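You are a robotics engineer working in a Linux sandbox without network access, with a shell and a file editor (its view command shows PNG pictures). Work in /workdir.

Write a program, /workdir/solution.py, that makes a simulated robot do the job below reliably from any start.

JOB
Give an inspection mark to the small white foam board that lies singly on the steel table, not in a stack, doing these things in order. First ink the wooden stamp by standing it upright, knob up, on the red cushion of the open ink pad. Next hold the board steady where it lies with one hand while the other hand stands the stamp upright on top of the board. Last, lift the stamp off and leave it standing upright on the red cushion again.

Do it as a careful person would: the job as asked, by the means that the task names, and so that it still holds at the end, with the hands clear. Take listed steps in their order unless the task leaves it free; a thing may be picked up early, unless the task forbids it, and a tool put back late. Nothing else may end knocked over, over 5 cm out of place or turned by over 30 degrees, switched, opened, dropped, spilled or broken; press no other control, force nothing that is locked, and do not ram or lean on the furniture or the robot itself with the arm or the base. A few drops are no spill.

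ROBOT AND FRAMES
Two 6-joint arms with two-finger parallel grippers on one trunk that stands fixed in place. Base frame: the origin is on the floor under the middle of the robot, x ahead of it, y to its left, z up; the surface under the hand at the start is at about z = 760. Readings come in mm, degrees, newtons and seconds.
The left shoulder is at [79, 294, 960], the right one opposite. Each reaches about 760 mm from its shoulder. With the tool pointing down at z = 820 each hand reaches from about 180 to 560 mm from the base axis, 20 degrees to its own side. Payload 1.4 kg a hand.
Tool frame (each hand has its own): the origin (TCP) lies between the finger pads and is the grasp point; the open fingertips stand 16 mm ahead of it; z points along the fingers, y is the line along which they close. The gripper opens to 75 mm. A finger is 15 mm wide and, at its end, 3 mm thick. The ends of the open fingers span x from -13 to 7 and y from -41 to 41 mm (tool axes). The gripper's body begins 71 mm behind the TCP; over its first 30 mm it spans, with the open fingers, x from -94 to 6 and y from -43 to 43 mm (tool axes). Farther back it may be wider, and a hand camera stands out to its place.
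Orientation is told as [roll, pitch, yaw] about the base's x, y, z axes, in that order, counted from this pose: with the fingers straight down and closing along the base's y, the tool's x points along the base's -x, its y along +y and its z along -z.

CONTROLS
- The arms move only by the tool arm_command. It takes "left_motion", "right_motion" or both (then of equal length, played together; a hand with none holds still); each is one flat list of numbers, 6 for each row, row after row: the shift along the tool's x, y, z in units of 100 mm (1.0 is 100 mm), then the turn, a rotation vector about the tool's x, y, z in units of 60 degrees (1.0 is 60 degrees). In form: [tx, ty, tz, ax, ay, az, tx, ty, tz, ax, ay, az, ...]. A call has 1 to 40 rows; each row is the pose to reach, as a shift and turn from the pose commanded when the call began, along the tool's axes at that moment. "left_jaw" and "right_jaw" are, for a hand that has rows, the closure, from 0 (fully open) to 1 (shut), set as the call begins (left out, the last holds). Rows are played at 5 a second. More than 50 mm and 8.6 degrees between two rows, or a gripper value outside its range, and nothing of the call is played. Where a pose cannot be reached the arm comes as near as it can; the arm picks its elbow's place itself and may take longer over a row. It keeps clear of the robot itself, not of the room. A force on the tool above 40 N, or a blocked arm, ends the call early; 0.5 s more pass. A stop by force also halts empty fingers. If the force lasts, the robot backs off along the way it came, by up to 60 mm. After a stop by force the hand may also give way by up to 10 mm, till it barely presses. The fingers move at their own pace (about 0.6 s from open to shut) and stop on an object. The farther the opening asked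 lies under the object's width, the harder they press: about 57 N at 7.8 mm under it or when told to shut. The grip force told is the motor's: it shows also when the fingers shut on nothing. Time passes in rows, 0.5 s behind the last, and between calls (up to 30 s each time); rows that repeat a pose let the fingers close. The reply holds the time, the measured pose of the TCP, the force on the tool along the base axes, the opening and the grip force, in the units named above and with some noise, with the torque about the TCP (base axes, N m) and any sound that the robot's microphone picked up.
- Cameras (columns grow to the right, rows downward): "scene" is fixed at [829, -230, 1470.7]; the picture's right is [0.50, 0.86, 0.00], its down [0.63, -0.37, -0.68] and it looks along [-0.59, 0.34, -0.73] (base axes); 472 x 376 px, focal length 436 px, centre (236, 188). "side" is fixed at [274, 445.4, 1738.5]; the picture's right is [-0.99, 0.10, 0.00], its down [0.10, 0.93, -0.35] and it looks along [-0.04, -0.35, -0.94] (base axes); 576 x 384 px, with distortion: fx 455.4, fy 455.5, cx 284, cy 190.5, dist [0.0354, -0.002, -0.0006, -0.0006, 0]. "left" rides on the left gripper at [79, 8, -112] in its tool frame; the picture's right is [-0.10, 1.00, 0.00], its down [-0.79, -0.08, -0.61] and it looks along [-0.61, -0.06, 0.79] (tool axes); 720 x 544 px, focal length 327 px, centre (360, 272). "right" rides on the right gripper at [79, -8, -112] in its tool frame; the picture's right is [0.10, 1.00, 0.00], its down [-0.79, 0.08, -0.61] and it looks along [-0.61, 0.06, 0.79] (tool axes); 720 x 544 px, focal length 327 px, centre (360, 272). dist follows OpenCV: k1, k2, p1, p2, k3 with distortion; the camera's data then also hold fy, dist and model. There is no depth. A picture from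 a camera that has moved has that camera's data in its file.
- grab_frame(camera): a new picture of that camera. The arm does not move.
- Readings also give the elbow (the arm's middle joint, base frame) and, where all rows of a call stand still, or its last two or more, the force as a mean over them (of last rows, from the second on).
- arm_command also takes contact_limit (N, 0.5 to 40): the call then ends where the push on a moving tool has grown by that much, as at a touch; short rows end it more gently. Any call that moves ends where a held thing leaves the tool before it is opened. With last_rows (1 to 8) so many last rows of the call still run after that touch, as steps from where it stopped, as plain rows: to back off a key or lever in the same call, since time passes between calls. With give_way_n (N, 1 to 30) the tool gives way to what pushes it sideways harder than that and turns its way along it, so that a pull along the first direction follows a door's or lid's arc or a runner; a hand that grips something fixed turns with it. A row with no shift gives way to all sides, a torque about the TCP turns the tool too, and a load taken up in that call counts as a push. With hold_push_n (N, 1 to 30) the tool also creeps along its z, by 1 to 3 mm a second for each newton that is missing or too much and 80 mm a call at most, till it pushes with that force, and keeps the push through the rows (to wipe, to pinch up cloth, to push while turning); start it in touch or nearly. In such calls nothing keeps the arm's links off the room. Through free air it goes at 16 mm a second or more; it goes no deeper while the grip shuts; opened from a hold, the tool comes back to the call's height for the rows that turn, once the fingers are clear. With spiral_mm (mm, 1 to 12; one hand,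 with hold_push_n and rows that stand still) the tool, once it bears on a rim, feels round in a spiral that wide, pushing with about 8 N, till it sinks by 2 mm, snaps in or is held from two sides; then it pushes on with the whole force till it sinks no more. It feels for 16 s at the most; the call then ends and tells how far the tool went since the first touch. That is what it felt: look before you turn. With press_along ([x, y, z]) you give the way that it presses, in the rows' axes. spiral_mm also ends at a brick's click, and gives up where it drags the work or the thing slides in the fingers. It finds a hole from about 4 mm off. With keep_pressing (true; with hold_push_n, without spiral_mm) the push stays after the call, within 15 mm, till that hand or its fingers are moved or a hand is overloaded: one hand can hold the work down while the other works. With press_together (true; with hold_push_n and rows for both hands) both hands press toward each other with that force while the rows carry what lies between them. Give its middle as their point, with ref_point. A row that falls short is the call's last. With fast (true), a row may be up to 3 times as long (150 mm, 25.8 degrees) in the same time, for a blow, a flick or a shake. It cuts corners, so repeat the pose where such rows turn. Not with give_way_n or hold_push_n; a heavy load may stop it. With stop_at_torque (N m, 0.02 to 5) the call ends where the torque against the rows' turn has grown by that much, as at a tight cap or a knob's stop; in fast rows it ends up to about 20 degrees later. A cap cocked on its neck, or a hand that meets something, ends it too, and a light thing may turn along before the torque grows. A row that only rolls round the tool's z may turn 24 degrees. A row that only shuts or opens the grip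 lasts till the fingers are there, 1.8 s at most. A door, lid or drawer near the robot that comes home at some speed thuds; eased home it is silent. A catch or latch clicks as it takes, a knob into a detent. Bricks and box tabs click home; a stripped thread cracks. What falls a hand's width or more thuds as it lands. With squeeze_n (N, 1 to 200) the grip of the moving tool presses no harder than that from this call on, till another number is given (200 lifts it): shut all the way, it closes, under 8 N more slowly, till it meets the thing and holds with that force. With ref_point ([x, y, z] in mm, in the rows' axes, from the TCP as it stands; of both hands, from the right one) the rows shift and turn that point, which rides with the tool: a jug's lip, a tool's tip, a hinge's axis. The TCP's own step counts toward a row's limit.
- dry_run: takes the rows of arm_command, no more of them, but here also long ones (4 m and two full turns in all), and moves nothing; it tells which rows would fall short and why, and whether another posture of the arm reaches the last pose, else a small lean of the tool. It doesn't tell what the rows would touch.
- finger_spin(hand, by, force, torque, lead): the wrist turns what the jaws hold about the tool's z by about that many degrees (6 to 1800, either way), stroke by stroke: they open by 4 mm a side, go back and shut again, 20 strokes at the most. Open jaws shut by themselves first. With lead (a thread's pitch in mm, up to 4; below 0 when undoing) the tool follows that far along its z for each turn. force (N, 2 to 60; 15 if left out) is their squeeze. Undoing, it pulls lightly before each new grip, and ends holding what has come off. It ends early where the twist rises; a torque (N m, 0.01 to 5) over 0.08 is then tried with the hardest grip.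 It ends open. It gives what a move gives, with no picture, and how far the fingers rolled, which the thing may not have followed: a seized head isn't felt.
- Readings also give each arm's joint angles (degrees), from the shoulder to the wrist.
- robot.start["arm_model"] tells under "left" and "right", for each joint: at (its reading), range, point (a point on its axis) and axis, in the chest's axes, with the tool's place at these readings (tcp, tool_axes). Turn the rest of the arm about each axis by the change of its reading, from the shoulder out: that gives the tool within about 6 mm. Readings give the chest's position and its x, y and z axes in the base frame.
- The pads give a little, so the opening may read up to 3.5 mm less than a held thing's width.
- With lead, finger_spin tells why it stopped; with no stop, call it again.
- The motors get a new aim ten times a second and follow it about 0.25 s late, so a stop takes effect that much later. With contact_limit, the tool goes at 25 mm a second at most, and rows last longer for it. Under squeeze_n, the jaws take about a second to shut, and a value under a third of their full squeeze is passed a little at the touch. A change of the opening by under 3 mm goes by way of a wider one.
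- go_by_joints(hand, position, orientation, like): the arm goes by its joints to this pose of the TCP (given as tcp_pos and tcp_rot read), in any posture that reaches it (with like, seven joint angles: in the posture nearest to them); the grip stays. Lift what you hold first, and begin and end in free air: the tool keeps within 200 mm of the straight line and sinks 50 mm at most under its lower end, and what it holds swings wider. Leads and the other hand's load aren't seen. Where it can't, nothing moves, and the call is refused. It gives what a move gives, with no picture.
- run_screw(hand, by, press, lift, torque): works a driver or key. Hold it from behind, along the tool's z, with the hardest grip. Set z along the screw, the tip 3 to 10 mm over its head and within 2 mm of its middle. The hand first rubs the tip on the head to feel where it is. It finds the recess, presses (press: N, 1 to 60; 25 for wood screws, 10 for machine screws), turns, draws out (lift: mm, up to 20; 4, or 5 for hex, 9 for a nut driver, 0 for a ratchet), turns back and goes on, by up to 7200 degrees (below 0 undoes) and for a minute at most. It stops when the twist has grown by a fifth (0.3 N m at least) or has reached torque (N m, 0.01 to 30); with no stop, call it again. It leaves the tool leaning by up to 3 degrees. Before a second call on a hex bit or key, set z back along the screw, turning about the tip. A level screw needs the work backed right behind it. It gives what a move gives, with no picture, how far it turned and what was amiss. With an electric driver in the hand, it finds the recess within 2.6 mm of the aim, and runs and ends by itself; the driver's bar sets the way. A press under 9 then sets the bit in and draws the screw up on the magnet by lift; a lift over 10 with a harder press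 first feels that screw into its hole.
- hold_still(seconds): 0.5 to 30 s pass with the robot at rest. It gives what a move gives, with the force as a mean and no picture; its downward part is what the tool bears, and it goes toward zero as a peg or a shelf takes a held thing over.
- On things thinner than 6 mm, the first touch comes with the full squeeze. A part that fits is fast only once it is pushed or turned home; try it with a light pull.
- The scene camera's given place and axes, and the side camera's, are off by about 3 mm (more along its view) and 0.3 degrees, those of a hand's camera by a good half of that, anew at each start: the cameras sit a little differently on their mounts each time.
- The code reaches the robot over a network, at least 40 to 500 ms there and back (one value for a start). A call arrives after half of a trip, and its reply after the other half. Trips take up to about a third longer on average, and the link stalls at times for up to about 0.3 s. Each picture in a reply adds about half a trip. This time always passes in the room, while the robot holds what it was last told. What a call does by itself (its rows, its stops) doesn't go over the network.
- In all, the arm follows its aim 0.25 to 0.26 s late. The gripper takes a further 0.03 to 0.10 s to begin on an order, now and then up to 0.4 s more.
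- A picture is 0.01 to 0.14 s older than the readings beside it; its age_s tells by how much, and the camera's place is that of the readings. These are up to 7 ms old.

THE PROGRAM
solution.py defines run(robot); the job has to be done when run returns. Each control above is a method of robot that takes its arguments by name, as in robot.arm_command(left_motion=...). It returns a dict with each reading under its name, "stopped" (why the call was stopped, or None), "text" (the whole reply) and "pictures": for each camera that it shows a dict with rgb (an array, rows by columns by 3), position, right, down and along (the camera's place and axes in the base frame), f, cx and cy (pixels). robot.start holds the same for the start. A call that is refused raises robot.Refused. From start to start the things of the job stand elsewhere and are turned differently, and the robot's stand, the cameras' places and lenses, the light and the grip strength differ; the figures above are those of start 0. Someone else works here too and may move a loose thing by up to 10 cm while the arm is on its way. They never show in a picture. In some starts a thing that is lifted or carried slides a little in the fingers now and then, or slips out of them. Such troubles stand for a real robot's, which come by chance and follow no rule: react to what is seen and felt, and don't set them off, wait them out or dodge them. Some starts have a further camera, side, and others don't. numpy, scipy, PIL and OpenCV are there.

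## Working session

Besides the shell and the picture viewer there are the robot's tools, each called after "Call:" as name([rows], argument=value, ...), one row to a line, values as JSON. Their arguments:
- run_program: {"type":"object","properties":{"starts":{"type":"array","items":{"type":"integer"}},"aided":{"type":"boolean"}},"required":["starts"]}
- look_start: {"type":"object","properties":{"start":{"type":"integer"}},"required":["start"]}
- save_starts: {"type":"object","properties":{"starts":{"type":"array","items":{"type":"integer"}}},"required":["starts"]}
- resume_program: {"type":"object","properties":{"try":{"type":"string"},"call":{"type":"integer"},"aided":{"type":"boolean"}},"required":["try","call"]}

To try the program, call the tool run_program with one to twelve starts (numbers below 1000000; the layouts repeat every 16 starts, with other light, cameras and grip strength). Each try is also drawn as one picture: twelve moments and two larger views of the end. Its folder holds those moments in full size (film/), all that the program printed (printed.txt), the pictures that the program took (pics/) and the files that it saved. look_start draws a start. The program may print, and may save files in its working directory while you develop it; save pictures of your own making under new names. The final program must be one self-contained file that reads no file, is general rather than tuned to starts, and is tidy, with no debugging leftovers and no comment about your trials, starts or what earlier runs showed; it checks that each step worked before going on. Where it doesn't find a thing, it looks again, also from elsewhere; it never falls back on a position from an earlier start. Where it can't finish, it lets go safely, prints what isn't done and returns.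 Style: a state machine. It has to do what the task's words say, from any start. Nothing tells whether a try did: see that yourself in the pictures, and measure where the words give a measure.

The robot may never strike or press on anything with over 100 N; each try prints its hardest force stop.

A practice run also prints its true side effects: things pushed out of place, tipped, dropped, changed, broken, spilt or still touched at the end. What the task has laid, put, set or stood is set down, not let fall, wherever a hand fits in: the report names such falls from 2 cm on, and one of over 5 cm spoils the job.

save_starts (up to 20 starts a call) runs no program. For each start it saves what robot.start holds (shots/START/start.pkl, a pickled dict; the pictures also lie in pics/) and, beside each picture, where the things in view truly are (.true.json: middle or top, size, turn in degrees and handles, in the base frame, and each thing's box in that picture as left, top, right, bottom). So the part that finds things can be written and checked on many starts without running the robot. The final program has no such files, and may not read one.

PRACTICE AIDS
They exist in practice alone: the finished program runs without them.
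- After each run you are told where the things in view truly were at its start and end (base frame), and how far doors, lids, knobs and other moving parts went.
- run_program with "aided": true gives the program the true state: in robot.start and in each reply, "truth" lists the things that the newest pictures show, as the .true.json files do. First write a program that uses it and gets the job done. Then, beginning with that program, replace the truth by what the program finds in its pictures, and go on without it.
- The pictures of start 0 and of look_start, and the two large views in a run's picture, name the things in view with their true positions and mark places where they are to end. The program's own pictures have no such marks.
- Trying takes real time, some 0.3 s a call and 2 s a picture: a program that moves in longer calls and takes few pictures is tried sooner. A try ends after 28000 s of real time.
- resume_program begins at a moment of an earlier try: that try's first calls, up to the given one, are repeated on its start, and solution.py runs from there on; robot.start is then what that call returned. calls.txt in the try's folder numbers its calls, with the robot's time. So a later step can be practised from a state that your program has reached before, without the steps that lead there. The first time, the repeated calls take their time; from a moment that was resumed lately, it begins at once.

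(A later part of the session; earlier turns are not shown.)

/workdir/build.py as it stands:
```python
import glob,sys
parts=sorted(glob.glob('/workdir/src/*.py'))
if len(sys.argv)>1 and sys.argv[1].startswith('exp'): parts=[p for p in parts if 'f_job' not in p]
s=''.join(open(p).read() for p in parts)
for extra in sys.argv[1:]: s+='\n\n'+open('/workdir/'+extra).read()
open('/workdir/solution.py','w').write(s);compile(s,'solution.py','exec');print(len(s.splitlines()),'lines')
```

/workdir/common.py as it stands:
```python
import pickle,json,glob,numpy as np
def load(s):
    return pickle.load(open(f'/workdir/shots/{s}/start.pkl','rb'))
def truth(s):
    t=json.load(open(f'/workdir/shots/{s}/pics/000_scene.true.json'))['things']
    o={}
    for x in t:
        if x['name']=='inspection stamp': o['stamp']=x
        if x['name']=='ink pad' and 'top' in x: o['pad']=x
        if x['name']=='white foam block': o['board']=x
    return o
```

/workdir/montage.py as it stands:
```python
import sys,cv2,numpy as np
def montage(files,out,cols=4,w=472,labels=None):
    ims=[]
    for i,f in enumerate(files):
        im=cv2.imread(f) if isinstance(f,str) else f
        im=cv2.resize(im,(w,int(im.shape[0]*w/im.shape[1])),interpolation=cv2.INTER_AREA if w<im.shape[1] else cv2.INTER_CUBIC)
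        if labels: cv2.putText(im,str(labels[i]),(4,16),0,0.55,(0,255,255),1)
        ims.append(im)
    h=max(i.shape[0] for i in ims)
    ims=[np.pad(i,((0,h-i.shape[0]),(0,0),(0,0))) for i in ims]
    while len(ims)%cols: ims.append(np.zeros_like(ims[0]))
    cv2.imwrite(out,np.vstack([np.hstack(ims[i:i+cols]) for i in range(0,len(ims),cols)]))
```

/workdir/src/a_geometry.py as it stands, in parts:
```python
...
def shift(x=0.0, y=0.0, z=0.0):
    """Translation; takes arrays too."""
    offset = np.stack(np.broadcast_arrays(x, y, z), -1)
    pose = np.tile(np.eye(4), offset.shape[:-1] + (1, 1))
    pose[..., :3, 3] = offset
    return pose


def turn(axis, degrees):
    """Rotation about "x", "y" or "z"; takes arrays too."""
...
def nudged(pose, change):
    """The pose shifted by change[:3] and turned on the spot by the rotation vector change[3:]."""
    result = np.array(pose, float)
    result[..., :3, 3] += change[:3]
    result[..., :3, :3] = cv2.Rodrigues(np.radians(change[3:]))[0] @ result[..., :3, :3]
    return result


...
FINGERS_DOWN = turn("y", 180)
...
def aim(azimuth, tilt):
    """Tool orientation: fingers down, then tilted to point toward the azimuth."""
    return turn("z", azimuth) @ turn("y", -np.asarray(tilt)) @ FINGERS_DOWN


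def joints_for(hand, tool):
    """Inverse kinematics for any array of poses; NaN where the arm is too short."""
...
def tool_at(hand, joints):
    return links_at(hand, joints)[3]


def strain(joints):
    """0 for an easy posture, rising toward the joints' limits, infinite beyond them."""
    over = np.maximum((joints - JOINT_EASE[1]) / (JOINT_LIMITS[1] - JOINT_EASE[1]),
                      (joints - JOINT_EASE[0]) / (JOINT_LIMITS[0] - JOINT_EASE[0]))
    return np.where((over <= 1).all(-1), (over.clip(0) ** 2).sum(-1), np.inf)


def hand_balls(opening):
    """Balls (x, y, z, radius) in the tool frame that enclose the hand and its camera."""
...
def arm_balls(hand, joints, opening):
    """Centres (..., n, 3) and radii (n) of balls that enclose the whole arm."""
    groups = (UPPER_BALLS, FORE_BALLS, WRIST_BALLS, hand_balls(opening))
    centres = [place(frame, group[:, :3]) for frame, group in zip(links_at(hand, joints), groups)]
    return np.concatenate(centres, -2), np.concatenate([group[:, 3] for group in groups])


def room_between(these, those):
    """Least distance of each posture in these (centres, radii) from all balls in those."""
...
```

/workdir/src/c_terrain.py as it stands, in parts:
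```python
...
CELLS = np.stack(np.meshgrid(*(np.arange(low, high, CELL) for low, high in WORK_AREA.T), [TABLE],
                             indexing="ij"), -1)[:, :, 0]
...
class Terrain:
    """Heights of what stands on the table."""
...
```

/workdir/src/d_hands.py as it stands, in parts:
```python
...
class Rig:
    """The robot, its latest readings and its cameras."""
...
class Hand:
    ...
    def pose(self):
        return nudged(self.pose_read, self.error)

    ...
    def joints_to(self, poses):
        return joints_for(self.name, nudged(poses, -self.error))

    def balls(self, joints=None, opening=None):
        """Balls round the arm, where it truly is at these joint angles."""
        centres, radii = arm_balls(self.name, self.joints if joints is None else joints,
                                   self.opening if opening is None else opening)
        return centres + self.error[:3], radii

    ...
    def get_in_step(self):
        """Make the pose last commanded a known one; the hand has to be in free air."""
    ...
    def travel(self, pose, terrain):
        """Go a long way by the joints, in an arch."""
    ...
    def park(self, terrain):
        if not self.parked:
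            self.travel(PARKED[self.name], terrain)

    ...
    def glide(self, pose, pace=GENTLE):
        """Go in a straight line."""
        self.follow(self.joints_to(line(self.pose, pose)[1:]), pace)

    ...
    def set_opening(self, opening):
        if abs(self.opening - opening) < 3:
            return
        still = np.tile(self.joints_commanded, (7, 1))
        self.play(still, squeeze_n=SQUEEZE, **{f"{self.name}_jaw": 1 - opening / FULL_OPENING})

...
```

```bash
cd /workdir && grep -n -A70 "== mark" runs/025_start27/dbg.txt | cut -c1-800
```

```text
43:[ 38 t   73] == mark
44-[ 38 t   73]     l set_opening 62.0 61.4 0.0
45-[ 39 t   76]     l travel [ 0.1  1.3 -2.0  0.4  0.5  0.2] q [-21.0 -11.0 136.0  23.0  26.0 -39.0]
46-[ 40 t   76]   find (40, 'left') stamp q0.98 [ 393.7  249.4  774.0] yaw 143 lean 0.1 err [ 3.2  1.8 -2.9  2.9  3.0 -1.2] 0.3s  | true [391.0, 253.0, 812.0] yaw 142.0 tilt 0 foot 774.0
47-[ 42 t   78]   find (42, 'left') stamp q0.96 [ 394.4  250.4  774.0] yaw 143 lean 0.0 err [ 2.7  1.2 -4.0  2.8  2.6 -1.5] 0.2s  | true [391.0, 253.0, 812.0] yaw 142.0 tilt 0 foot 774.0
48-[ 42 t   78]     l settle [-0.9 -1.2  0.9 -0.1 -0.3 -0.4]
49-[ 43 t   81]     l set_opening 0 27.5 35.6
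50-[ 44 t   83]     l glide [-1.1  0.4 -0.1  0.0  0.0  0.0] lag [ 0.0 -0.5 -0.8  0.3  0.0 -0.0] F [0.6, -0.2, -4.2]
51-[ 45 t   83]   held (45, 'left') q0.89 [ 393.9  249.5  794.8] yaw 143 lean 1.2 d [ 0.6 -1.3  0.8  0.9  0.9 -0.0]  | true [390.0, 252.0, 832.0] yaw 142.0 tilt 1 foot 793.0
52-[ 47 t   89]   held (47, 'left') q0.88 [ 401.7   36.8  820.2] yaw 63 lean 1.8 d [-2.1 -1.0  0.7 -1.5  1.0 -1.7]  | true [408.0, 45.0, 855.0] yaw 63.0 tilt 2 foot 816.0
53-[ 47 t   89]   pressed [ 8.6 13.8 -2.9  0.7 -2.0 -0.8]
54-[ 47 t   89]   foam (47, 'left') True 441 1.0  | true [421.0, 14.0, 771.0] yaw -25.0 tilt 0 foot 754.0
55-[ 48 t   90]     r bearing [-0.25, -0.45, 6.67]
56-[ 49 t   91]     l glide [-2.2  0.5 -0.9  0.3 -0.0 -0.0] lag [-0.0  0.6 -0.1 -0.4  0.0 -0.1] F [-1.8, 2.8, 2.4]
57-[ 50 t   92]     l glide [-1.4  0.9 -0.7  0.2 -0.1  0.1] lag [ 0.3  0.7 -0.9 -0.1 -0.7  0.0] F [-4.6, 4.2, 0.0]
58-[ 50 t   92]     l settle [-1.4  0.9 -0.7  0.2 -0.1  0.1]
59-[ 51 t   94]     l touch_down [-0.6  1.1 -1.9 -0.0  0.1  0.0] F [-4.8, 3.4, 4.7]
60-[ 52 t   94]   held (52, 'left') q0.88 [ 403.3   38.4  781.3] yaw 65 lean 1.7 d [-0.6  0.3  0.2  1.3  1.0  0.4]  | true [399.0, 31.0, 820.0] yaw 65.0 tilt 1 foot 781.0
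61-[ 54 t   98]     l set_opening 62.0 62.5 0.1
62-[ 55 t   98]   held (55, 'left') q0.92 [ 404.2   37.3  781.9] yaw 65 lean 1.0 d [-0.3 -0.3 -1.0 -0.9  0.1 -0.1]  | true [400.0, 31.0, 820.0] yaw 65.0 tilt 0 foot 781.0
63-[ 56 t  100]     r bearing [-0.44, -0.78, 6.86]
64-[ 57 t  101]     l glide [ 1.4 -0.5  0.7 -0.4 -0.3  0.1] lag [-0.3 -0.0 -0.7  0.6 -0.4  0.4] F [-2.6, 1.8, -0.8]
65-[ 57 t  101]     l settle [ 1.4 -0.5  0.7 -0.4 -0.3  0.1]
66-[ 58 t  104]     l set_opening 0 27.2 35.7
67-[ 59 t  105]     l glide [-0.2  0.4 -1.7  0.3  0.1 -0.0] lag [-0.2 -0.9 -0.6  0.1 -0.1 -0.0] F [0.1, 0.6, -2.8]
68-[ 60 t  105]   held (60, 'left') q0.88 [ 402.1   37.3  802.6] yaw 64 lean 1.4 d [-1.7 -0.7  1.2  1.0 -0.5 -0.8]  | true [398.0, 31.0, 839.0] yaw 64.0 tilt 2 foot 799.0
69-[ 60 t  105] == put_back
70-[ 61 t  106] !! SETBACK put_back the left arm stopped short: a row was out of reach
71-[ 61 t  106] == recover
72-[ 62 t  108]     l touch_down [ 3.4 -2.2  2.4 -0.6 -0.7  0.1] F [0.2, 0.1, 1.5]
73-[ 63 t  110] !! SETBACK recover the left arm stopped short: a row was out of reach
74-[ 63 t  110] == recover
75-[ 64 t  111]     l touch_down [ 2.0 -1.5 -0.7 -0.5 -0.5 -0.2] F [-0.2, 0.5, 1.5]
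76-[ 66 t  115]     l set_opening 62.0 62.3 0.0
77-[ 66 t  115] == survey
78-[ 66 t  115]     l set_opening 62.0 62.3 0.0
79-[ 69 t  123]     l travel [ 0.2  0.6 -1.0 -0.1  0.2  0.1] q [ 20.0  -1.0 104.0  69.0  -1.0   5.0]
80-[ 70 t  125]     r glide [-2.1 -1.6 -6.0 -0.5  0.7 -0.0] lag [ 0.1 -1.2 -0.6  0.3  0.0  0.1] F [-5.2, -4.3, -2.5]
81-[ 72 t  131]     r travel [-0.4 -0.1  2.8 -0.1 -0.3  0.2] q [-20.0  -2.0 104.0  70.0   1.0  -5.0]
82-[ 74 t  131]   find (73, 'scene') board q0.94 [ 424.0    8.2  794.1] yaw 155 lean 0.1 err  0.0s  | true [421.0, 15.0, 777.0] yaw -25.0 tilt 0 foot 760.0
83-[ 74 t  131]   find (73, 'scene') pad q0.97 [ 392.4  244.7  773.7] yaw 142 lean 0.1 err  0.0s  | true [391.0, 252.0, 774.0] yaw -38.0 tilt None foot 0
84-[ 74 t  131]   find (73, 'scene') stamp q0.88 [ 410.5   17.2  794.0] yaw 67 lean 0.1 err  0.9s  | true [408.0, 24.0, 832.0] yaw 64.0 tilt 0 foot 794.0
85-[ 74 t  131]   find (74, 'side') board q0.98 [ 422.5   12.7  794.1] yaw 155 lean 0.0 err  0.0s  | true [421.0, 15.0, 777.0] yaw -25.0 tilt 0 foot 760.0
86-[ 74 t  131]   find (74, 'side') pad q0.88 [ 393.4  247.1  773.6] yaw 142 lean 0.0 err  0.0s  | true [391.0, 252.0, 774.0] yaw -38.0 tilt None foot 0
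87-[ 74 t  131]   find (74, 'side') stamp q0.84 [ 409.3   21.8  794.0] yaw 64 lean 0.0 err  2.1s  | true [408.0, 24.0, 832.0] yaw 64.0 tilt 0 foot 794.0
88-[ 74 t  131] == fetch
89-[ 74 t  131]     l set_opening 62.0 62.3 0.1
90-[ 75 t  139]     l travel [-0.2 -0.2  1.4 -0.1 -0.3 -0.2] q [-40.0  25.0  83.0  52.0   5.0 -14.0]
91-[ 76 t  139]   find (76, 'left') stamp q0.96 [ 406.6   15.6  794.1] yaw 66 lean 0.1 err [ 1.9  2.2 -1.8  3.4  0.6 -0.6] 0.3s  | true [408.0, 24.0, 832.0] yaw 64.0 tilt 0 foot 794.0
92-[ 78 t  141]   find (78, 'left') stamp q0.96 [ 405.9   16.0  794.1] yaw 66 lean 0.0 err [ 2.3  2.0 -4.1  3.4  0.7 -0.7] 0.2s  | true [408.0, 24.0, 832.0] yaw 64.0 tilt 0 foot 794.0
93-[ 78 t  141]     l settle [ 1.6 -0.9 -0.9  0.1 -0.2 -0.3]
94-[ 79 t  145]     l set_opening 0 26.7 35.7
95-[ 80 t  146]     l glide [ 0.3  0.4 -2.3  0.2  0.2 -0.1] lag [ 0.1 -1.0 -0.6  0.3 -0.1  0.2] F [0.4, 0.1, -3.2]
96-[ 81 t  146]   held (81, 'left') q0.85 [ 404.6   14.8  812.6] yaw 66 lean 0.9 d [-1.4 -1.7  0.8  0.6  0.3  0.1]  | true [407.0, 22.0, 849.0] yaw 64.0 tilt 1 foot 811.0
97-[ 81 t  146] == put_back
98-[ 83 t  152]   held (83, 'left') q0.92 [ 388.8  247.5  798.0] yaw 142 lean 1.1 d [-0.5  1.2 -0.6  1.2 -0.7  0.1]  | true [382.0, 246.0, 839.0] yaw 140.0 tilt 3 foot 799.0
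99-[ 83 t  152]   find (83, 'left') pad q0.84 [ 393.3  248.7  773.7] yaw 143 lean 0.1 err [ 2.1  0.4 -5.4  1.1  2.4 -2.1] 0.3s  | true [391.0, 252.0, 774.0] yaw -38.0 tilt None foot 0
100-[ 84 t  154]     l glide [ 0.6 -0.3  0.1 -0.1 -0.1 -0.3] lag [ 0.0  0.6  0.1 -0.1  0.4 -0.5] F [-0.4, 0.0, 2.0]
101-[ 84 t  154]     l settle [ 0.6 -0.3  0.1 -0.1 -0.1 -0.3]
102-[ 86 t  157]     l touch_down [ 0.0  0.1 -4.3 -0.0 -0.2 -0.1] F [0.6, -1.2, 7.8]
103-[ 87 t  157]   held (87, 'left') q0.92 [ 393.7  248.9  769.6] yaw 143 lean 0.4 d [ 0.3  0.1  0.2  0.3 -0.1  0.1]  | true [388.0, 251.0, 813.0] yaw 142.0 tilt 1 foot 774.0
104-[ 89 t  161]     l set_opening 62.0 61.8 0.1
105-[ 90 t  161]   held (90, 'left') q0.97 [ 394.0  247.5  770.3] yaw 143 lean 0.9 d [ 0.1 -0.8 -0.1  0.3 -0.5 -0.4]  | true [388.0, 250.0, 812.0] yaw 142.0 tilt 0 foot 774.0
106-[ 90 t  161] == survey
107-[ 90 t  161]     l set_opening 62.0 61.8 0.1
108-[ 92 t  167]     l travel [ 0.3  0.1 -1.6 -0.3  0.2 -0.0] q [ 20.0  -1.0 104.0  69.0  -1.0   5.0]
109-[ 94 t  167]   find (93, 'scene') board q0.99 [ 422.6    5.7  794.1] yaw 155 lean 0.1 err  0.0s  | true [419.0, 12.0, 777.0] yaw -25.0 tilt 0 foot 760.0
110-[ 94 t  167]   find (93, 'scene') pad q0.81 [ 392.0  244.9  773.7] yaw 143 lean 0.0 err  0.1s  | true [391.0, 252.0, 774.0] yaw -38.0 tilt None foot 0
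111-[ 94 t  167]   find (93, 'scene') stamp q0.93 [ 390.8  241.8  774.0] yaw 143 lean 0.1 err  0.0s  | true [388.0, 250.0, 812.0] yaw 142.0 tilt 0 foot 774.0
112-[ 94 t  167]   find (94, 'side') board q0.99 [ 421.2   10.1  794.1] yaw 155 lean 0.0 err  0.0s  | true [419.0, 12.0, 777.0] yaw -25.0 tilt 0 foot 760.0
113-[ 94 t  167]   find (94, 'side') pad q0.86 [ 393.5  247.1  774.0] yaw 142 lean 0.0 err  0.1s  | true [391.0, 252.0, 774.0] yaw -38.0 tilt None foot 0
```

```bash
cd /workdir && ls runs/025_start27; sed -n 55,68p runs/025_start27/calls.txt | cut -c1-400; cat t_guard.py exp_guard.py; grep "failed l glide" runs/025_start25/dbg.txt | cut -c600-1400; sed -n 28,42p runs/025_start27/dbg.txt | cut -c1-200;  sed -n 36,48p runs/025_start25/dbg.txt | cut -c1-200
```

```text
calls.txt
dbg.txt
film
film.png
finds.pkl
pics
printed.txt
solution.py
55 98.2 s grab_frame
56 99.6 s hold_still
57 100.6 s arm_command
58 103.5 s arm_command
59 105.1 s arm_command
60 105.1 s grab_frame
61 106.3 s arm_command
62 108.3 s arm_command
63 109.7 s arm_command
64 111.3 s arm_command
65 112.7 s arm_command
66 115.0 s arm_command
67 117.0 s arm_command
68 117.8 s go_by_joints
from rv import *
import re,collections,sys
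O=sum((pickle.load(open(f,'rb')) for f in glob.glob('runs/*/guard.pkl')),[]);res=[]
print(len(O),collections.Counter(re.sub(r'[-\d.]+','N',o[-1])[:120] for o in O).most_common(5))
for name,oj,oo,ho,J,room,text in O:
    m=re.search(r'row (\d+)[^;]*other arm',text)
    if not m: continue
    k=int(m.group(1))-4
    if k<0: print('early',text[:100]);continue
    other='right' if name=='left' else 'left'
    a=arm_balls(name,J[k],ho);b=arm_balls(other,oj,oo);D=cdist(a[0],b[0])-a[1][:,None]-b[1];i,j=np.unravel_index(D.argmin(),D.shape)
    res.append((D.min(),i,j))
res.sort(reverse=True);print(len(res),np.array([r[0] for r in res]));print([(round(a),int(b),int(c)) for a,b,c in res[:25]])
import re,pickle
np.set_printoptions(precision=1,suppress=True,linewidth=200)
def run(robot):
    robot.start['pictures']={c:robot.grab_frame(camera=c)['pictures'][c] for c in ('left','right','scene')}
    rig=Rig(robot);h=max(rig.hands,key=lambda h:h.pose[2,3]);o=h.other;h.get_in_step();ob=o.balls();rng=np.random.default_rng(0);out=[]
    print(h.name,o.joints,o.opening,h.opening)
    while len(out)<160:
        e=o.pose[:3,3]+np.r_[rng.normal(0,45,2),rng.uniform(30,110)];az=rng.uniform(0,360);R=aim(az,rng.uniform(-40,50))
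        a=rng.uniform(0,2*np.pi);d=np.r_[np.cos(a),np.sin(a),rng.uniform(0,.5)]
        T=np.array([shift(*(e+d*s))@R for s in np.arange(300,-1,-3.0)]);J=h.joints_to(T)
        room=np.where(np.isfinite(J).all(1),room_between(h.balls(np.nan_to_num(J)),ob),np.nan)
        if not (room<-8).any(): continue
        k=np.argmax(room<-8);i=max(0,k-34);T,J,room=T[i:k],J[i:k],room[i:k]
        if len(T)<20 or not np.isfinite(strain(J)).all() or room[0]<50: continue
        via=h.joints+np.linspace(0,1,5)[1:-1,None]*(J[0]-h.joints)
        if room_between(h.balls(via),ob).min()<50: continue
        steps=np.linalg.inv(h.commanded)@np.vstack([tool_at(h.name,via),T])
        rows=np.c_[steps[:,:3,3]/100,Rotation.from_matrix(steps[:,:3,:3]).as_rotvec(degrees=True)/60]
        r=robot.dry_run(**{h.name+'_motion':rows.ravel().tolist()})
        if len(out)<2: print(r['text'][:700])
        out.append((h.name,o.joints,o.opening,h.opening,J,room,r['text']))
    pickle.dump(out,open('guard.pkl','wb'))
 would meet the other arm; short by 5.0 mm and 1.0 degrees) ; right_tcp_pos: [545.3, -153.0, 796.9] ; right_tcp_rot: [0.5, -17.8, 7.9] ; right_ft_force: [-1.6, 0.4, 6.5] ; right_wrist_torque: [-0.05, 0.0, 0.0] ; right_grip_width: 0.2 ; right_finger_force: 0.1 ; right_joint angles: [16.8, 54.4, 0.0, 66.6, 41.4, 92.2, 8.5] ; right_elbow: [285.2, -230.6, 1114.6] ; left joints allow a turn about the tool's z of: [20.0, 0.0] ; chest position: [-0.2, -0.1, 960.2] ; chest axes: [[1.0, 0.0, 0.0001], [0.0, 1.0, 0.0], [-0.0001, 0.0, 1.0]]
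[ 22 t   41]     l touch_down [-0.7  0.8  1.6  0.3  0.3 -0.0] F [-1.2, -0.6, 8.4]
[ 23 t   41]   held (23, 'left') q0.93 [ 395.4  250.8  775.1] yaw 143 lean 0.3 d [ 0.2 -0.1 -0.1 -0.3 -0.0 -0.2]  | true [390.0, 253.0, 813.0] yaw 142.0 tilt 0 foot 774.0
[ 25 t   44]     l set_opening 62.0 61.4 0.0
[ 26 t   44]   held (26, 'left') q0.96 [ 395.7  250.3  776.0] yaw 143 lean 0.5 d [-0.6 -1.0 -0.1  0.3 -0.6 -0.2]  | true [391.0, 253.0, 812.0] yaw 142.0 tilt 0 foot 774.0
[ 26 t   44] == hold
[ 28 t   55]     l travel [-0.1  0.1 -0.9  0.3  0.1  0.1] q [ 22.0  -4.0 106.0  68.0  -3.0   5.0]
[ 28 t   55]     r set_opening 75.0 75.1 0.1
[ 29 t   59]     r travel [ 1.8  0.7  1.2  0.2 -0.5 -0.1] q [33.0 46.0 58.0 66.0 -2.0 13.0]
[ 30 t   59]   find (30, 'right') board q0.97 [ 422.8   18.7  794.1] yaw 154 lean 0.4 err [ 0.5 -4.5 -3.0 -0.4  2.4  1.5] 0.2s  | true [421.0, 15.0, 777.0] yaw -25.0 tilt 0 foot 760.0
[ 31 t   63]     r set_opening 0 0.3 15.6
[ 33 t   65]   find (33, 'right') board q0.93 [ 422.7   19.4  794.1] yaw 154 lean 0.0 err [ 0.5 -4.9 -3.7 -0.2  2.7  1.7] 0.3s  | true [421.0, 15.0, 777.0] yaw -25.0 tilt 0 foot 760.0
[ 34 t   66]     r glide [-0.5 -1.0  1.0  0.3  0.0 -0.1] lag [ 0.3  1.1 -0.2  0.1 -0.5  0.2] F [-0.4, -0.1, 2.1]
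[ 34 t   66]     r settle [-0.5 -1.0  1.0  0.3  0.0 -0.1]
[ 36 t   69]     r bearing [-0.05, -0.32, 1.87]
[ 38 t   73]     r bearing [0.13, -0.89, 6.81]
[ 31 t   76]   find (31, 'right') board q0.97 [526.0 -88.5 794.0] yaw 146 lean 0.0 err [ 0.7  0.3  0.6 -0.6 -3.7  1.3] 0.3s  | true [526.0, -86.0, 777.0] yaw 147.0 tilt 0 foot 760.0
[ 31 t   76] == hold
[ 32 t   82]     r set_opening 75.0 74.8 0.0
[ 34 t   89]     r travel [ 0.2  0.7 -0.4  0.1  0.1  0.0] q [17.0 45.0 60.0 58.0 -1.0  8.0]
[ 35 t   89]   find (35, 'right') board q0.97 [526.8 -87.7 794.0] yaw 146 lean 0.1 err [ 0.2 -0.2 -1.2 -0.8 -1.7  1.8] 0.3s  | true [526.0, -86.0, 777.0] yaw 147.0 tilt 0 foot 760.0
[ 36 t   94]     r set_opening 0 0.2 0.1
[ 38 t   96]   find (38, 'right') board q0.90 [526.8 -88.0 794.0] yaw 145 lean 0.0 err [ 0.2  0.0 -1.4 -0.6 -1.6  2.0] 0.2s  | true [526.0, -86.0, 777.0] yaw 147.0 tilt 0 foot 760.0
[ 39 t   98]     r glide [-1.2 -0.3 -1.5 -0.1  0.1  0.1] lag [-0.2  0.7 -0.1  0.0 -0.3  0.4] F [7.4, 1.1, 1.0]
[ 39 t   98]     r settle [-1.2 -0.3 -1.5 -0.1  0.1  0.1]
[ 41 t  101]     r bearing [-0.7, 0.04, 1.22]
[ 43 t  105]     r bearing [-1.68, -0.48, 6.29]
[ 43 t  105] == mark
[ 43 t  105]     l set_opening 62.0 62.2 0.1
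```

```bash
cd /workdir && cat > t_g2.py <<'EOF'
from dev import *
def P(p,r): return shift(*p)@turn('z',r[2])@turn('y',r[1])@turn('x',r[0])@FINGERS_DOWN
L=P([502.2,-77,881.9],[-0.2,-41.4,-63.4]);R=P([545.3,-153,796.9],[.5,-17.8,7.9])
names=['U']*4+['F']*4+['W']*5
HB=hand_balls(0)
def nm(i): return names[i]+str(i) if i<13 else str(HB[i-13])
def rep(L,R,lo=26.9,ro=0.2):
    a=arm_balls('left',joints_for('left',L),lo);b=arm_balls('right',joints_for('right',R),ro);D=cdist(a[0],b[0])-a[1][:,None]-b[1]
    for k in np.argsort(D,axis=None)[:4]:
        i,j=np.unravel_index(k,D.shape);print(round(D[i,j],1),nm(i),nm(j))
rep(L,R);print();rep(shift(7.7,-6.2,-17.9)@L,R)
EOF
python t_g2.py; ls runs/025_start25/pics | head -30
```

```text
19.0 [-76.0 -15.0 -58.0  17.0] [ -44.0    0.0 -190.0   33.0]
22.0 [-76.0 -15.0 -58.0  17.0] [ -44.0    0.0 -165.0   33.0]
24.3 [-76.0 -28.0 -76.0  20.0] W8
24.8 [-76.0   0.0 -76.0  20.0] [ -44.0    0.0 -190.0   33.0]

12.4 [-76.0 -15.0 -58.0  17.0] [ -44.0    0.0 -165.0   33.0]
16.5 [-76.0 -15.0 -58.0  17.0] [ -44.0    0.0 -190.0   33.0]
17.7 [-76.0   0.0 -76.0  20.0] [ -44.0    0.0 -165.0   33.0]
18.8 [-3.0 -2.0  0.0 10.0] [-12.0  28.0 -76.0  20.0]
000_left.json
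000_left.png
000_right.json
000_right.png
000_scene.json
000_scene.png
000_side.json
000_side.png
006_scene.json
006_scene.png
007_side.json
007_side.png
011_left.json
011_left.png
013_left.json
013_left.png
019_left.json
019_left.png
021_left.json
021_left.png
026_left.json
026_left.png
030_left.json
030_left.png
037_right.json
037_right.png
041_right.json
041_right.png
047_right.json
047_right.png
```

View /workdir/runs/025_start25/film.png

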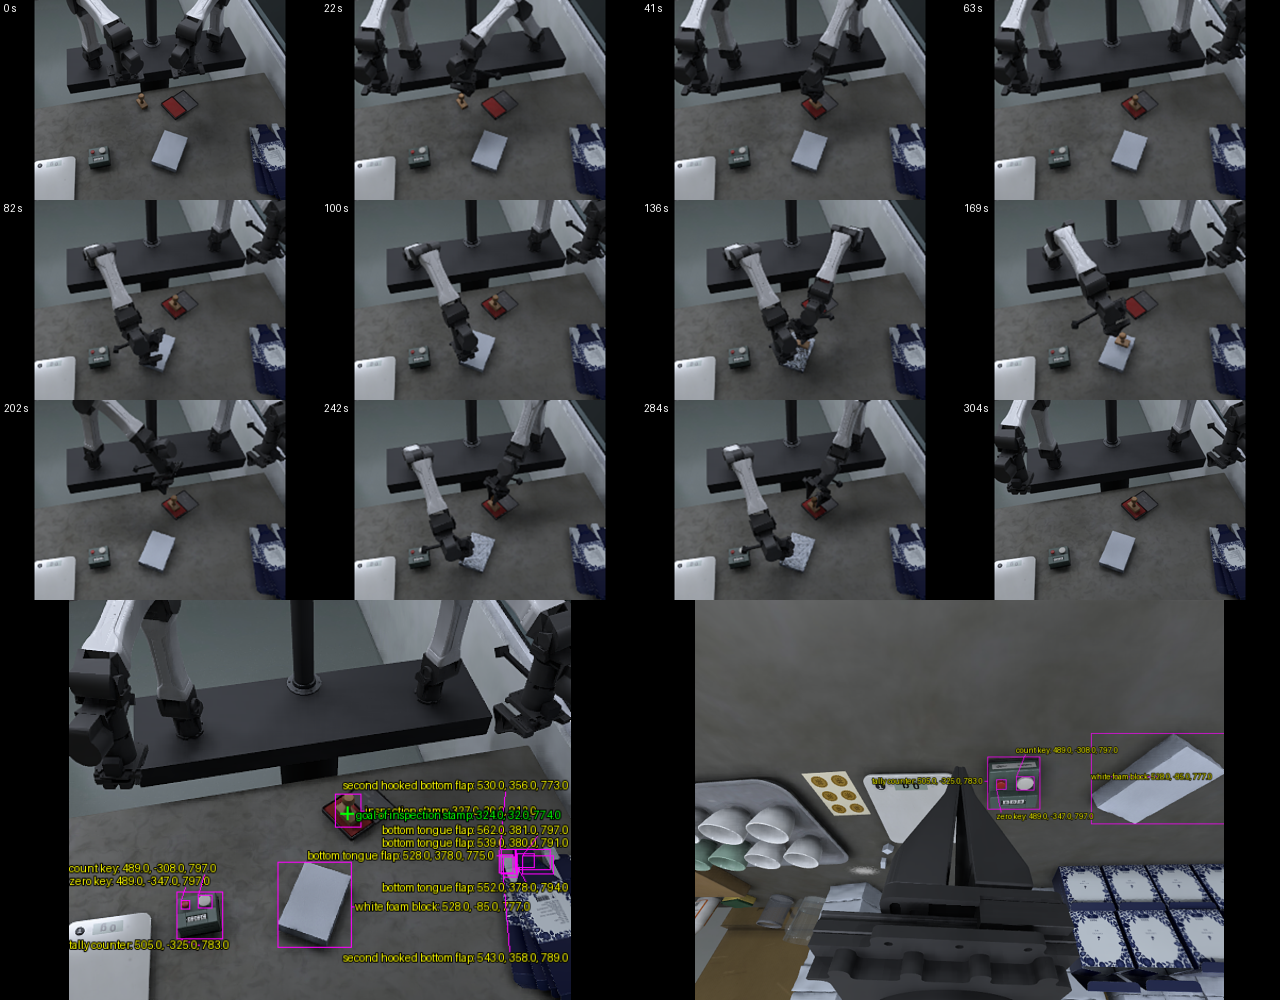

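```bash
cd /workdir && python t_guard.py; ls runs/*/guard.pkl; cat runs/*/guard.pkl | wc -c; for d in runs/023* runs/024*; do echo $d; head -c 1500 $d/printed.txt; done
```

```text
160 [('every row is in reach', 147), ('left hand would fall short: row N, N (row N: the arm would meet the other arm; short by N mm and N degrees; no clear pos', 2), ('left hand would fall short: row N, N, N, N, N, N, N, N, N, N, N, N, N, N, N, N, N, N, N, N, N, N, N, N, N, N, N, N, N, N', 2), ('left hand would fall short: row N (row N: the arm would meet the other arm; short by N mm and N degrees; no clear postur', 2), ('left hand would fall short: row N, N, N, N, N, N (row N: the arm would meet the other arm; short by N mm and N degrees; ', 2)]
11 [16.8  3.4  2.8  2.8  1.7 -2.9 -3.0 -3.4 -3.4 -6.0 -7.4]
[(17, 12, 5), (3, 27, 8), (3, 14, 28), (3, 12, 5), (2, 18, 28), (-3, 27, 7), (-3, 15, 34), (-3, 12, 8), (-3, 12, 3), (-6, 14, 38), (-7, 27, 39)]
runs/024_start21/guard.pkl
338653
runs/023_start9
time: 319.6
left_tcp_pos: [451.6, -6.7, 895.8]
left_tcp_rot: [-0.1, -40.2, -50.2]
left_ft_force: [-1.8, 1.2, -0.5]
left_wrist_torque: [0.01, 0.02, -0.08]
left_grip_width: 28.4
left_finger_force: 34.3
left_joint angles: [35.9, 27.4, 0.0, 96.3, 17.0, 80.7, -11.0]
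left_elbow: [174.3, 215.9, 1194.9]
left hand out of reach, approached as far as the arm can: row 11 (row 11: the arm would meet the other arm; short by 4.0 mm and 1.0 degrees)
right_tcp_pos: [508.2, -82.9, 796.6]
right_tcp_rot: [0.9, -18.7, 25.4]
right_ft_force: [-0.2, -0.2, 7.4]
right_wrist_torque: [-0.07, 0.01, 0.02]
right_grip_width: 0.6
right_finger_force: 0.0
right_joint angles: [25.5, 51.2, 0.0, 72.8, 37.3, 89.1, 0.1]
right_elbow: [264.1, -204.3, 1123.6]
left joints allow a turn about the tool's z of: [30.0, -130.0]
chest position: [-0.0, 0.0, 960.1]
chest axes: [[1.0, 0.0, 0.0001], [0.0, 1.0, 0.0], [-0.0001, 0.0, 1.0]]
stops so far: 1, the hardest at 40 N
runs/024_start21
left [ 13.2  38.6  99.2  31.1  38.2 -67.2] 0.0 62.2
every row is in reach
every row is in reach
```

```bash
cd /workdir && cat > exp_guard.py <<'EOF'
import re,pickle
np.set_printoptions(precision=1,suppress=True,linewidth=200)
def run(robot):
    robot.start['pictures']={c:robot.grab_frame(camera=c)['pictures'][c] for c in ('left','right','scene')}
    rig=Rig(robot);h=max(rig.hands,key=lambda h:h.pose[2,3]);o=h.other;ob=o.balls();rng=np.random.default_rng(0);out=[]
    print(h.name,h.joints,o.joints,o.opening,h.opening,room_between(h.balls(),ob))
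    P0=h.pose;away=P0[:3,3]-o.pose[:3,3];away[2]=0;away/=np.linalg.norm(away)
    h.glide(shift(*(away*60+(0,0,40)))@P0);h.in_step=False;h.get_in_step()
    while len(out)<300:
        near=len(out)<100
        if near:
            E=nudged(P0,np.r_[rng.normal(0,10,3),rng.normal(0,6,3)]);d=away+rng.normal(0,.4,3)
        else:
            E=shift(*(o.pose[:3,3]+np.r_[rng.normal(0,45,2),rng.uniform(40,110)]))@aim(rng.uniform(0,360),rng.uniform(-40,50));a=rng.uniform(0,2*np.pi);d=np.r_[np.cos(a),np.sin(a),rng.uniform(0,.5)]
        d/=np.linalg.norm(d)
        T=np.array([shift(*(d*s))@E for s in np.arange(300,-150,-2.5)]);J=h.joints_to(T)
        room=np.where(np.isfinite(J).all(1),room_between(h.balls(np.nan_to_num(J)),ob),np.nan)
        if not (room<-25).any(): continue
        k=np.argmax(room<-25);i=max(0,k-35);T,J,room=T[i:k],J[i:k],room[i:k]
        if len(T)<20 or not np.isfinite(strain(J)).all() or room[0]<40: continue
        via=h.joints+np.linspace(0,1,5)[1:-1,None]*(J[0]-h.joints)
        if room_between(h.balls(via),ob).min()<40: continue
        steps=np.linalg.inv(h.commanded)@np.vstack([tool_at(h.name,via),T])
        rows=np.c_[steps[:,:3,3]/100,Rotation.from_matrix(steps[:,:3,:3]).as_rotvec(degrees=True)/60]
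        r=robot.dry_run(**{h.name+'_motion':rows.ravel().tolist()})
        out.append((h.name,o.joints,o.opening,h.opening,J,room,r['text']))
    pickle.dump(out,open('guard.pkl','wb'))
EOF
python build.py exp_guard.py
```

```text
1314 lines
```

Call:
resume_program(try="025_start25", call=54)

```text
start 25: the program ran to its end; ended at 496 s after 305 calls; force stops 0; side effects: foam sheet is still touched; stamp is still touched; picture: runs/026_start25/film.png
truly, at the start (base frame, mm): inspection stamp middle [269.0, -109.0, 798.0], turned -159.0 degrees; ink pad top [321.0, 32.0, 774.0], turned 26.0 degrees; white foam block middle [536.0, -35.0, 777.0], turned 147.0 degrees; ink pad middle [305.0, 65.0, 768.0], turned 26.0 degrees; count key middle [489.0, -308.0, 797.0], slid to -0.0 (shut 0.0, open 5.0); zero key middle [489.0, -347.0, 797.0], slid to -0.0 (shut 0.0, open 5.0); tally counter middle [505.0, -325.0, 783.0], turned -90.0 degrees; second hooked bottom flap middle [530.0, 356.0, 773.0], turned to 2.5 degrees (shut 90.0, open 0.0); second hooked bottom flap middle [543.0, 358.0, 789.0], turned to 3.7 degrees (shut 90.0, open 0.0); second hooked bottom flap middle [541.0, 360.0, 786.0], turned to 3.5 degrees (shut 90.0, open 0.0); second hooked bottom flap middle [532.0, 358.0, 770.0], turned to 2.2 degrees (shut 90.0, open 0.0); second hooked bottom flap middle [540.0, 362.0, 783.0], turned to 2.7 degrees (shut 90.0, open 0.0); second hooked bottom flap middle [539.0, 363.0, 779.0], turned to 2.5 degrees (shut 90.0, open 0.0); second hooked bottom flap middle [534.0, 360.0, 767.0], turned to 2.0 degrees (shut 90.0, open 0.0); second hooked bottom flap middle [538.0, 365.0, 776.0], turned to 2.3 degrees (shut 90.0, open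 0.0); second hooked bottom flap middle [559.0, 357.0, 791.0], turned to 2.5 degrees (shut 90.0, open 0.0)
truly, at the end (base frame, mm): inspection stamp middle [471.0, -5.0, 882.0], turned -124.0 degrees; ink pad top [321.0, 32.0, 774.0], turned 26.0 degrees; white foam block middle [530.0, -86.0, 771.0], turned 148.0 degrees; count key middle [489.0, -308.0, 797.0], slid to -0.0 (shut 0.0, open 5.0); tally counter middle [505.0, -325.0, 783.0], turned -90.0 degrees; zero key middle [489.0, -347.0, 797.0], slid to -0.0 (shut 0.0, open 5.0); ink pad middle [305.0, 65.0, 768.0], turned 26.0 degrees; front wall middle [866.0, -115.0, 818.0], turned to 90.0 degrees (shut 0.0, open 90.0); tuck flap middle [862.0, -115.0, 871.0], turned to 58.0 degrees (shut 90.0, open 0.0); front wall middle [868.0, -121.0, 938.0], turned to 90.0 degrees (shut 0.0, open 90.0); notched bottom flap middle [895.0, -115.0, 763.0], turned to 89.8 degrees (shut 90.0, open 0.0); front wall middle [866.0, 2.0, 818.0], turned to 90.0 degrees (shut 0.0, open 90.0); tuck flap middle [862.0, 2.0, 871.0], turned to 58.0 degrees (shut 90.0, open 0.0); notched bottom flap middle [898.0, -121.0, 882.0], turned to 89.8 degrees (shut 90.0, open 0.0); check scale middle [585.0, -510.0, 769.0], turned -93.0 degrees; side wall middle [915.0, -170.0, 819.0], turned to 90.0 degrees (shut 0.0, open 90.0)
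truly, parts that move: count key slides from 0 (shut) to 5 (open) mm: -0 at the start, -0 to -0 on the way, -0 at the end; zero key slides from 0 (shut) to 5 (open) mm: -0 at the start, -0 to -0 on the way, -0 at the end; second hooked bottom flap turns from 90 (shut) to 0 (open) degrees: 2.5 at the start, 2.5 to 2.5 on the way, 2.5 at the end; second hooked bottom flap turns from 90 (shut) to 0 (open) degrees: 3.7 at the start, 3.7 to 3.7 on the way, 3.7 at the end; second hooked bottom flap turns from 90 (shut) to 0 (open) degrees: 3.5 at the start, 3.5 to 3.5 on the way, 3.5 at the end; second hooked bottom flap turns from 90 (shut) to 0 (open) degrees: 2.2 at the start, 2.2 to 2.2 on the way, 2.2 at the end; second hooked bottom flap turns from 90 (shut) to 0 (open) degrees: 2.7 at the start, 2.7 to 2.7 on the way, 2.7 at the end; second hooked bottom flap turns from 90 (shut) to 0 (open) degrees: 2.5 at the start, 2.5 to 2.5 on the way, 2.5 at the end
left [-37.   48.6  64.1  29.6 -17.2  20.6] [16.9 54.3 66.9 41.1 -2.2  8.6] 0.0 27.0 18.223657077954584
```

```bash
cd /workdir && cat > t_guard.py <<'EOF'
from rv import *
import re,collections,sys
HB=hand_balls(0);names=['U']*4+['F']*4+['W']*5
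def nm(i): return names[i]+str(i) if i<13 else str(tuple(int(x) for x in HB[i-13]))
def data(pat):
  res=[]
  for f in sorted(glob.glob(f'runs/{pat}*/guard.pkl')):
    for n,(name,oj,oo,ho,J,room,text) in enumerate(pickle.load(open(f,'rb'))):
        m=re.search(r'row (\d+)[^;(]*other arm',text)
        if not m:
            if 'every row' in text: res.append((name,oj,oo,ho,J,len(J)-1,False,n))
            continue
        k=int(m.group(1))-4
        if k>0: res.append((name,oj,oo,ho,J,k,True,n))
  return res
if __name__=='__main__':
    G=collections.defaultdict(list);R=data(sys.argv[1]);print(len(R),sum(r[6] for r in R))
    for name,oj,oo,ho,J,k,hit,n in R:
        other='right' if name=='left' else 'left'
        a=arm_balls(name,J[k],ho);b=arm_balls(other,oj,oo);D=cdist(a[0],b[0])-a[1][:,None]-b[1];i,j=np.unravel_index(D.argmin(),D.shape)
        if hit: G[nm(i),nm(j)].append(D.min())
    for k,v in sorted(G.items(),key=lambda kv:-max(kv[1]))[:40]: print(*k,np.sort(v)[::-1][:16].round().astype(int))
EOF
python t_guard.py 026
```

```text
300 281
W12 F4 [ 36]
W12 F5 [33 29 20 13 13 -6]
(-76, -15, -58, 17) (-44, 0, -190, 33) [ 19  18  18  18  17  17  17  17  16  16  16  16  16  16  16  15]
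(-2, 1, 10, 6) (-12, 28, -76, 20) [16 16 15 14 13 12 12 11 10  8  7  6  6  1 -1 -2]
(-2, -1, 10, 6) (-12, 28, -76, 20) [ 16  15  14  11  11   9   8   8   8   8   7   6   5   4]
(-76, 15, -58, 17) (-44, 0, -190, 33) [ 16  13  12  11  11  11  10  10  10   9   9   8]
(-76, 0, -76, 20) W8 [ 15  13   9]
(-76, -15, -58, 17) W8 [14 14 13 12 12 12 11 10  8  8  8 -3 -4 -6 -8 -9]
(-76, -15, -58, 17) (-44, 0, -165, 33) [14 13 13 13  8  6  6  5  5  4  3  3  2 -1]
W12 F7 [ 12  10   6   4  -2  -2  -2  -3  -6  -7  -9 -11 -13 -15 -15 -15]
(-76, 15, -58, 17) (-44, 0, -165, 33) [12 11 11 10  8  8  8  4  4  4  3  1 -2]
(-76, 15, -58, 17) W8 [ 12  12  10   1]
(-76, -28, -76, 20) W8 [ 10   4   2]
(-3, -2, 0, 10) (87, 0, -122, 22) [ 3]
(-76, -15, -58, 17) (-44, 0, -135, 33) [  2   1 -10 -11]
W12 W8 [  2  -2  -3  -4  -6  -7  -9  -9 -10 -10 -11 -11 -11 -12 -14 -14]
(-3, 2, 0, 10) (-12, 28, -76, 20) [-1]
(-76, -15, -58, 17) F7 [ -1 -12]
(-76, 15, -58, 17) (-44, 0, -135, 33) [-2 -4 -6]
(-76, -15, -58, 17) W11 [ -8  -8 -10 -10]
W12 F6 [ -9 -13 -15 -16 -16 -17 -18 -18 -19 -19 -19 -20 -20 -20 -20 -21]
W10 F7 [-15 -18 -19 -20 -22 -23 -23 -24]
W10 F6 [-21 -23 -23 -24 -24]
```

```bash
cd /workdir && cat > t_g3.py <<'EOF'
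from t_guard import *
for name,oj,oo,ho,J,k,hit,n in data('026'):
    a=arm_balls(name,J[k],ho);b=arm_balls('right',oj,oo);D=cdist(a[0],b[0])-a[1][:,None]-b[1]
    if hit and D.min()>11 and n>=100 and np.unravel_index(D.argmin(),D.shape)[0]==12:
        print(n,k,J[k],[(round(D.flat[q]),nm(q//D.shape[1]),nm(q%D.shape[1])) for q in np.argsort(D,axis=None)[:3]])
        print('    ',pickle.load(open('runs/026_start25/guard.pkl','rb'))[n][-1][:300])
EOF
python t_g3.py
```

```text
126 15 [-43.4  45.2  68.1  30.1   2.2  -3.0] [(12, 'W12', 'F7'), (15, '(-76, -15, -58, 17)', '(-44, 0, -190, 33)'), (15, '(-76, -28, -76, 20)', 'W8')]
     left hand would fall short: row 19, 20, 21, 22, 23, 24, 25, 26, 27, 28, 29, 30, 31, 32, 33, 34, 35, 36, 37, 38 (row 19: the arm would meet the other arm; short by 4.0 mm and 0.0 degrees; no clear posture reaches the last pose from here; it does with the tool turned by [-19.0, -23.0, 0.0] degrees abo
188 15 [-55.3  35.5  74.0  66.5   9.8 -67.5] [(13, 'W12', 'F5'), (17, 'W10', 'F5'), (23, 'W12', 'F6')]
     left hand would fall short: row 19, 20, 21, 22, 23, 24, 25, 26, 27, 28, 29, 30, 31, 32, 33, 34, 35, 36, 37, 38 (row 19: the arm would meet the other arm; short by 4.0 mm and 0.0 degrees; no clear posture reaches the last pose from here; it does with the tool turned by [-14.0, -3.0, -3.0] degrees abo
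190 9 [-54.8  31.8  64.7  69.6  33.1 -65.7] [(33, 'W12', 'F5'), (36, 'W12', 'F4'), (49, 'W11', 'F5')]
     left hand would fall short: row 13, 14, 15, 16, 17, 18, 19, 20, 21, 22, 23, 24, 25, 26, 27, 28, 29, 30, 31, 32, 33, 34, 35, 36, 37, 38 (row 13: the arm would meet the other arm; short by 3.0 mm and 0.0 degrees; no clear posture reaches the last pose from here; it does with the tool turned by [-12.0,
208 10 [-56.3  33.9  76.1  68.7  -1.2  44.1] [(20, 'W12', 'F5'), (24, 'W10', 'F5'), (32, 'W10', 'F4')]
     left hand would fall short: row 14, 15, 16, 17, 18, 19, 20, 21, 22, 23, 24, 25, 26, 27, 28, 29, 30, 31, 32, 33, 34, 35, 36, 37, 38 (row 14: the arm would meet the other arm; short by 4.0 mm and 0.0 degrees; no clear posture reaches the last pose from here; it does with the tool turned by [-12.0, -8.
217 15 [-57.4  34.2  81.7  52.2  37.2 -70.8] [(13, 'W12', 'F5'), (18, 'W10', 'F5'), (26, 'W10', 'F4')]
     left hand would fall short: row 19, 20, 21, 22, 23, 24, 25, 26, 27, 28, 29, 30, 31, 32, 33, 34, 35, 36, 37, 38 (row 19: the arm would meet the other arm; short by 5.0 mm and 0.0 degrees; no clear posture reaches the last pose from here; it does with the tool turned by [-11.0, -4.0, -9.0] degrees abo
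226 7 [-56.9  24.7  81.4  51.1  32.8 -52.3] [(36, 'W12', 'F4'), (41, 'W12', 'F5'), (52, 'W10', 'F4')]
     left hand would fall short: row 11, 12, 13, 14, 15, 16, 17, 18, 19, 20, 21, 22, 23, 24, 25, 26, 27, 28, 29, 30, 31, 32, 33, 34, 35, 36, 37, 38 (row 11: the arm would meet the other arm; short by 4.0 mm and 0.0 degrees; no clear posture reaches the last pose from here; it does with the tool turned by
259 10 [-54.5  29.1  75.2  58.7  33.9 -61.3] [(29, 'W12', 'F5'), (37, 'W12', 'F4'), (46, 'W10', 'F5')]
     left hand would fall short: row 14, 15, 16, 17, 18, 19, 20, 21, 22, 23, 24, 25, 26, 27, 28, 29, 30, 31, 32, 33, 34, 35, 36, 37, 38 (row 14: the arm would meet the other arm; short by 3.0 mm and 0.0 degrees; no clear posture reaches the last pose from here; it does with the tool turned by [-12.0, -2.
```

```bash
cd /workdir && cat > exp_guard.py <<'EOF'
import re,pickle
np.set_printoptions(precision=1,suppress=True,linewidth=200)
def run(robot):
    rig=Rig(robot);rng=np.random.default_rng(1);out=[];ter=Terrain({},np.zeros(CELLS.shape[:2],bool))
    for rep in range(16):
        o=rig.hands[rep%2];h=o.other;sg=1 if h.name=='left' else -1
        for x in rig.hands: x.park(ter)
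        h.set_opening([27,62][rep//2%2]);o.set_opening(0)
        while True:
            O=shift(rng.uniform(330,600),rng.uniform(-120,100)*sg,880)@aim(rng.uniform(-30,130)*sg,rng.uniform(0,45))@turn('z',rng.choice([-70,0,0,70]))
            if strain(o.joints_to(O))<1: break
        o.travel(O,ter);h.get_in_step();ob=o.balls();n=0
        while n<110:
            E=shift(*(o.pose[:3,3]+np.r_[rng.normal(0,55,2),rng.uniform(30,120)]))@aim(rng.uniform(0,360),rng.uniform(-30,52));a=rng.uniform(0,2*np.pi);d=np.r_[np.cos(a),np.sin(a),rng.uniform(0,.5)]
            d/=np.linalg.norm(d)
            T=np.array([shift(*(d*s))@E for s in np.arange(300,-150,-2.5)]);J=h.joints_to(T)
            room=np.where(np.isfinite(J).all(1),room_between(h.balls(np.nan_to_num(J)),ob),np.nan)
            if not (room<-25).any(): continue
            k=np.argmax(room<-25);i=max(0,k-36);T,J,room=T[i:k],J[i:k],room[i:k]
            if len(T)<20 or not np.isfinite(strain(J)).all() or room[0]<35: continue
            via=h.joints+np.linspace(0,1,5)[1:-1,None]*(J[0]-h.joints)
            if room_between(h.balls(via),ob).min()<40: continue
            steps=np.linalg.inv(h.commanded)@np.vstack([tool_at(h.name,via),T])
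            rows=np.c_[steps[:,:3,3]/100,Rotation.from_matrix(steps[:,:3,:3]).as_rotvec(degrees=True)/60]
            try: r=robot.dry_run(**{h.name+'_motion':rows.ravel().tolist()})
            except robot.Refused: continue
            out.append((h.name,o.joints,o.opening,h.opening,J,room,r['text']));n+=1
        pickle.dump(out,open('guard.pkl','wb'))
EOF
python build.py exp_guard.py
```

```text
1315 lines
```

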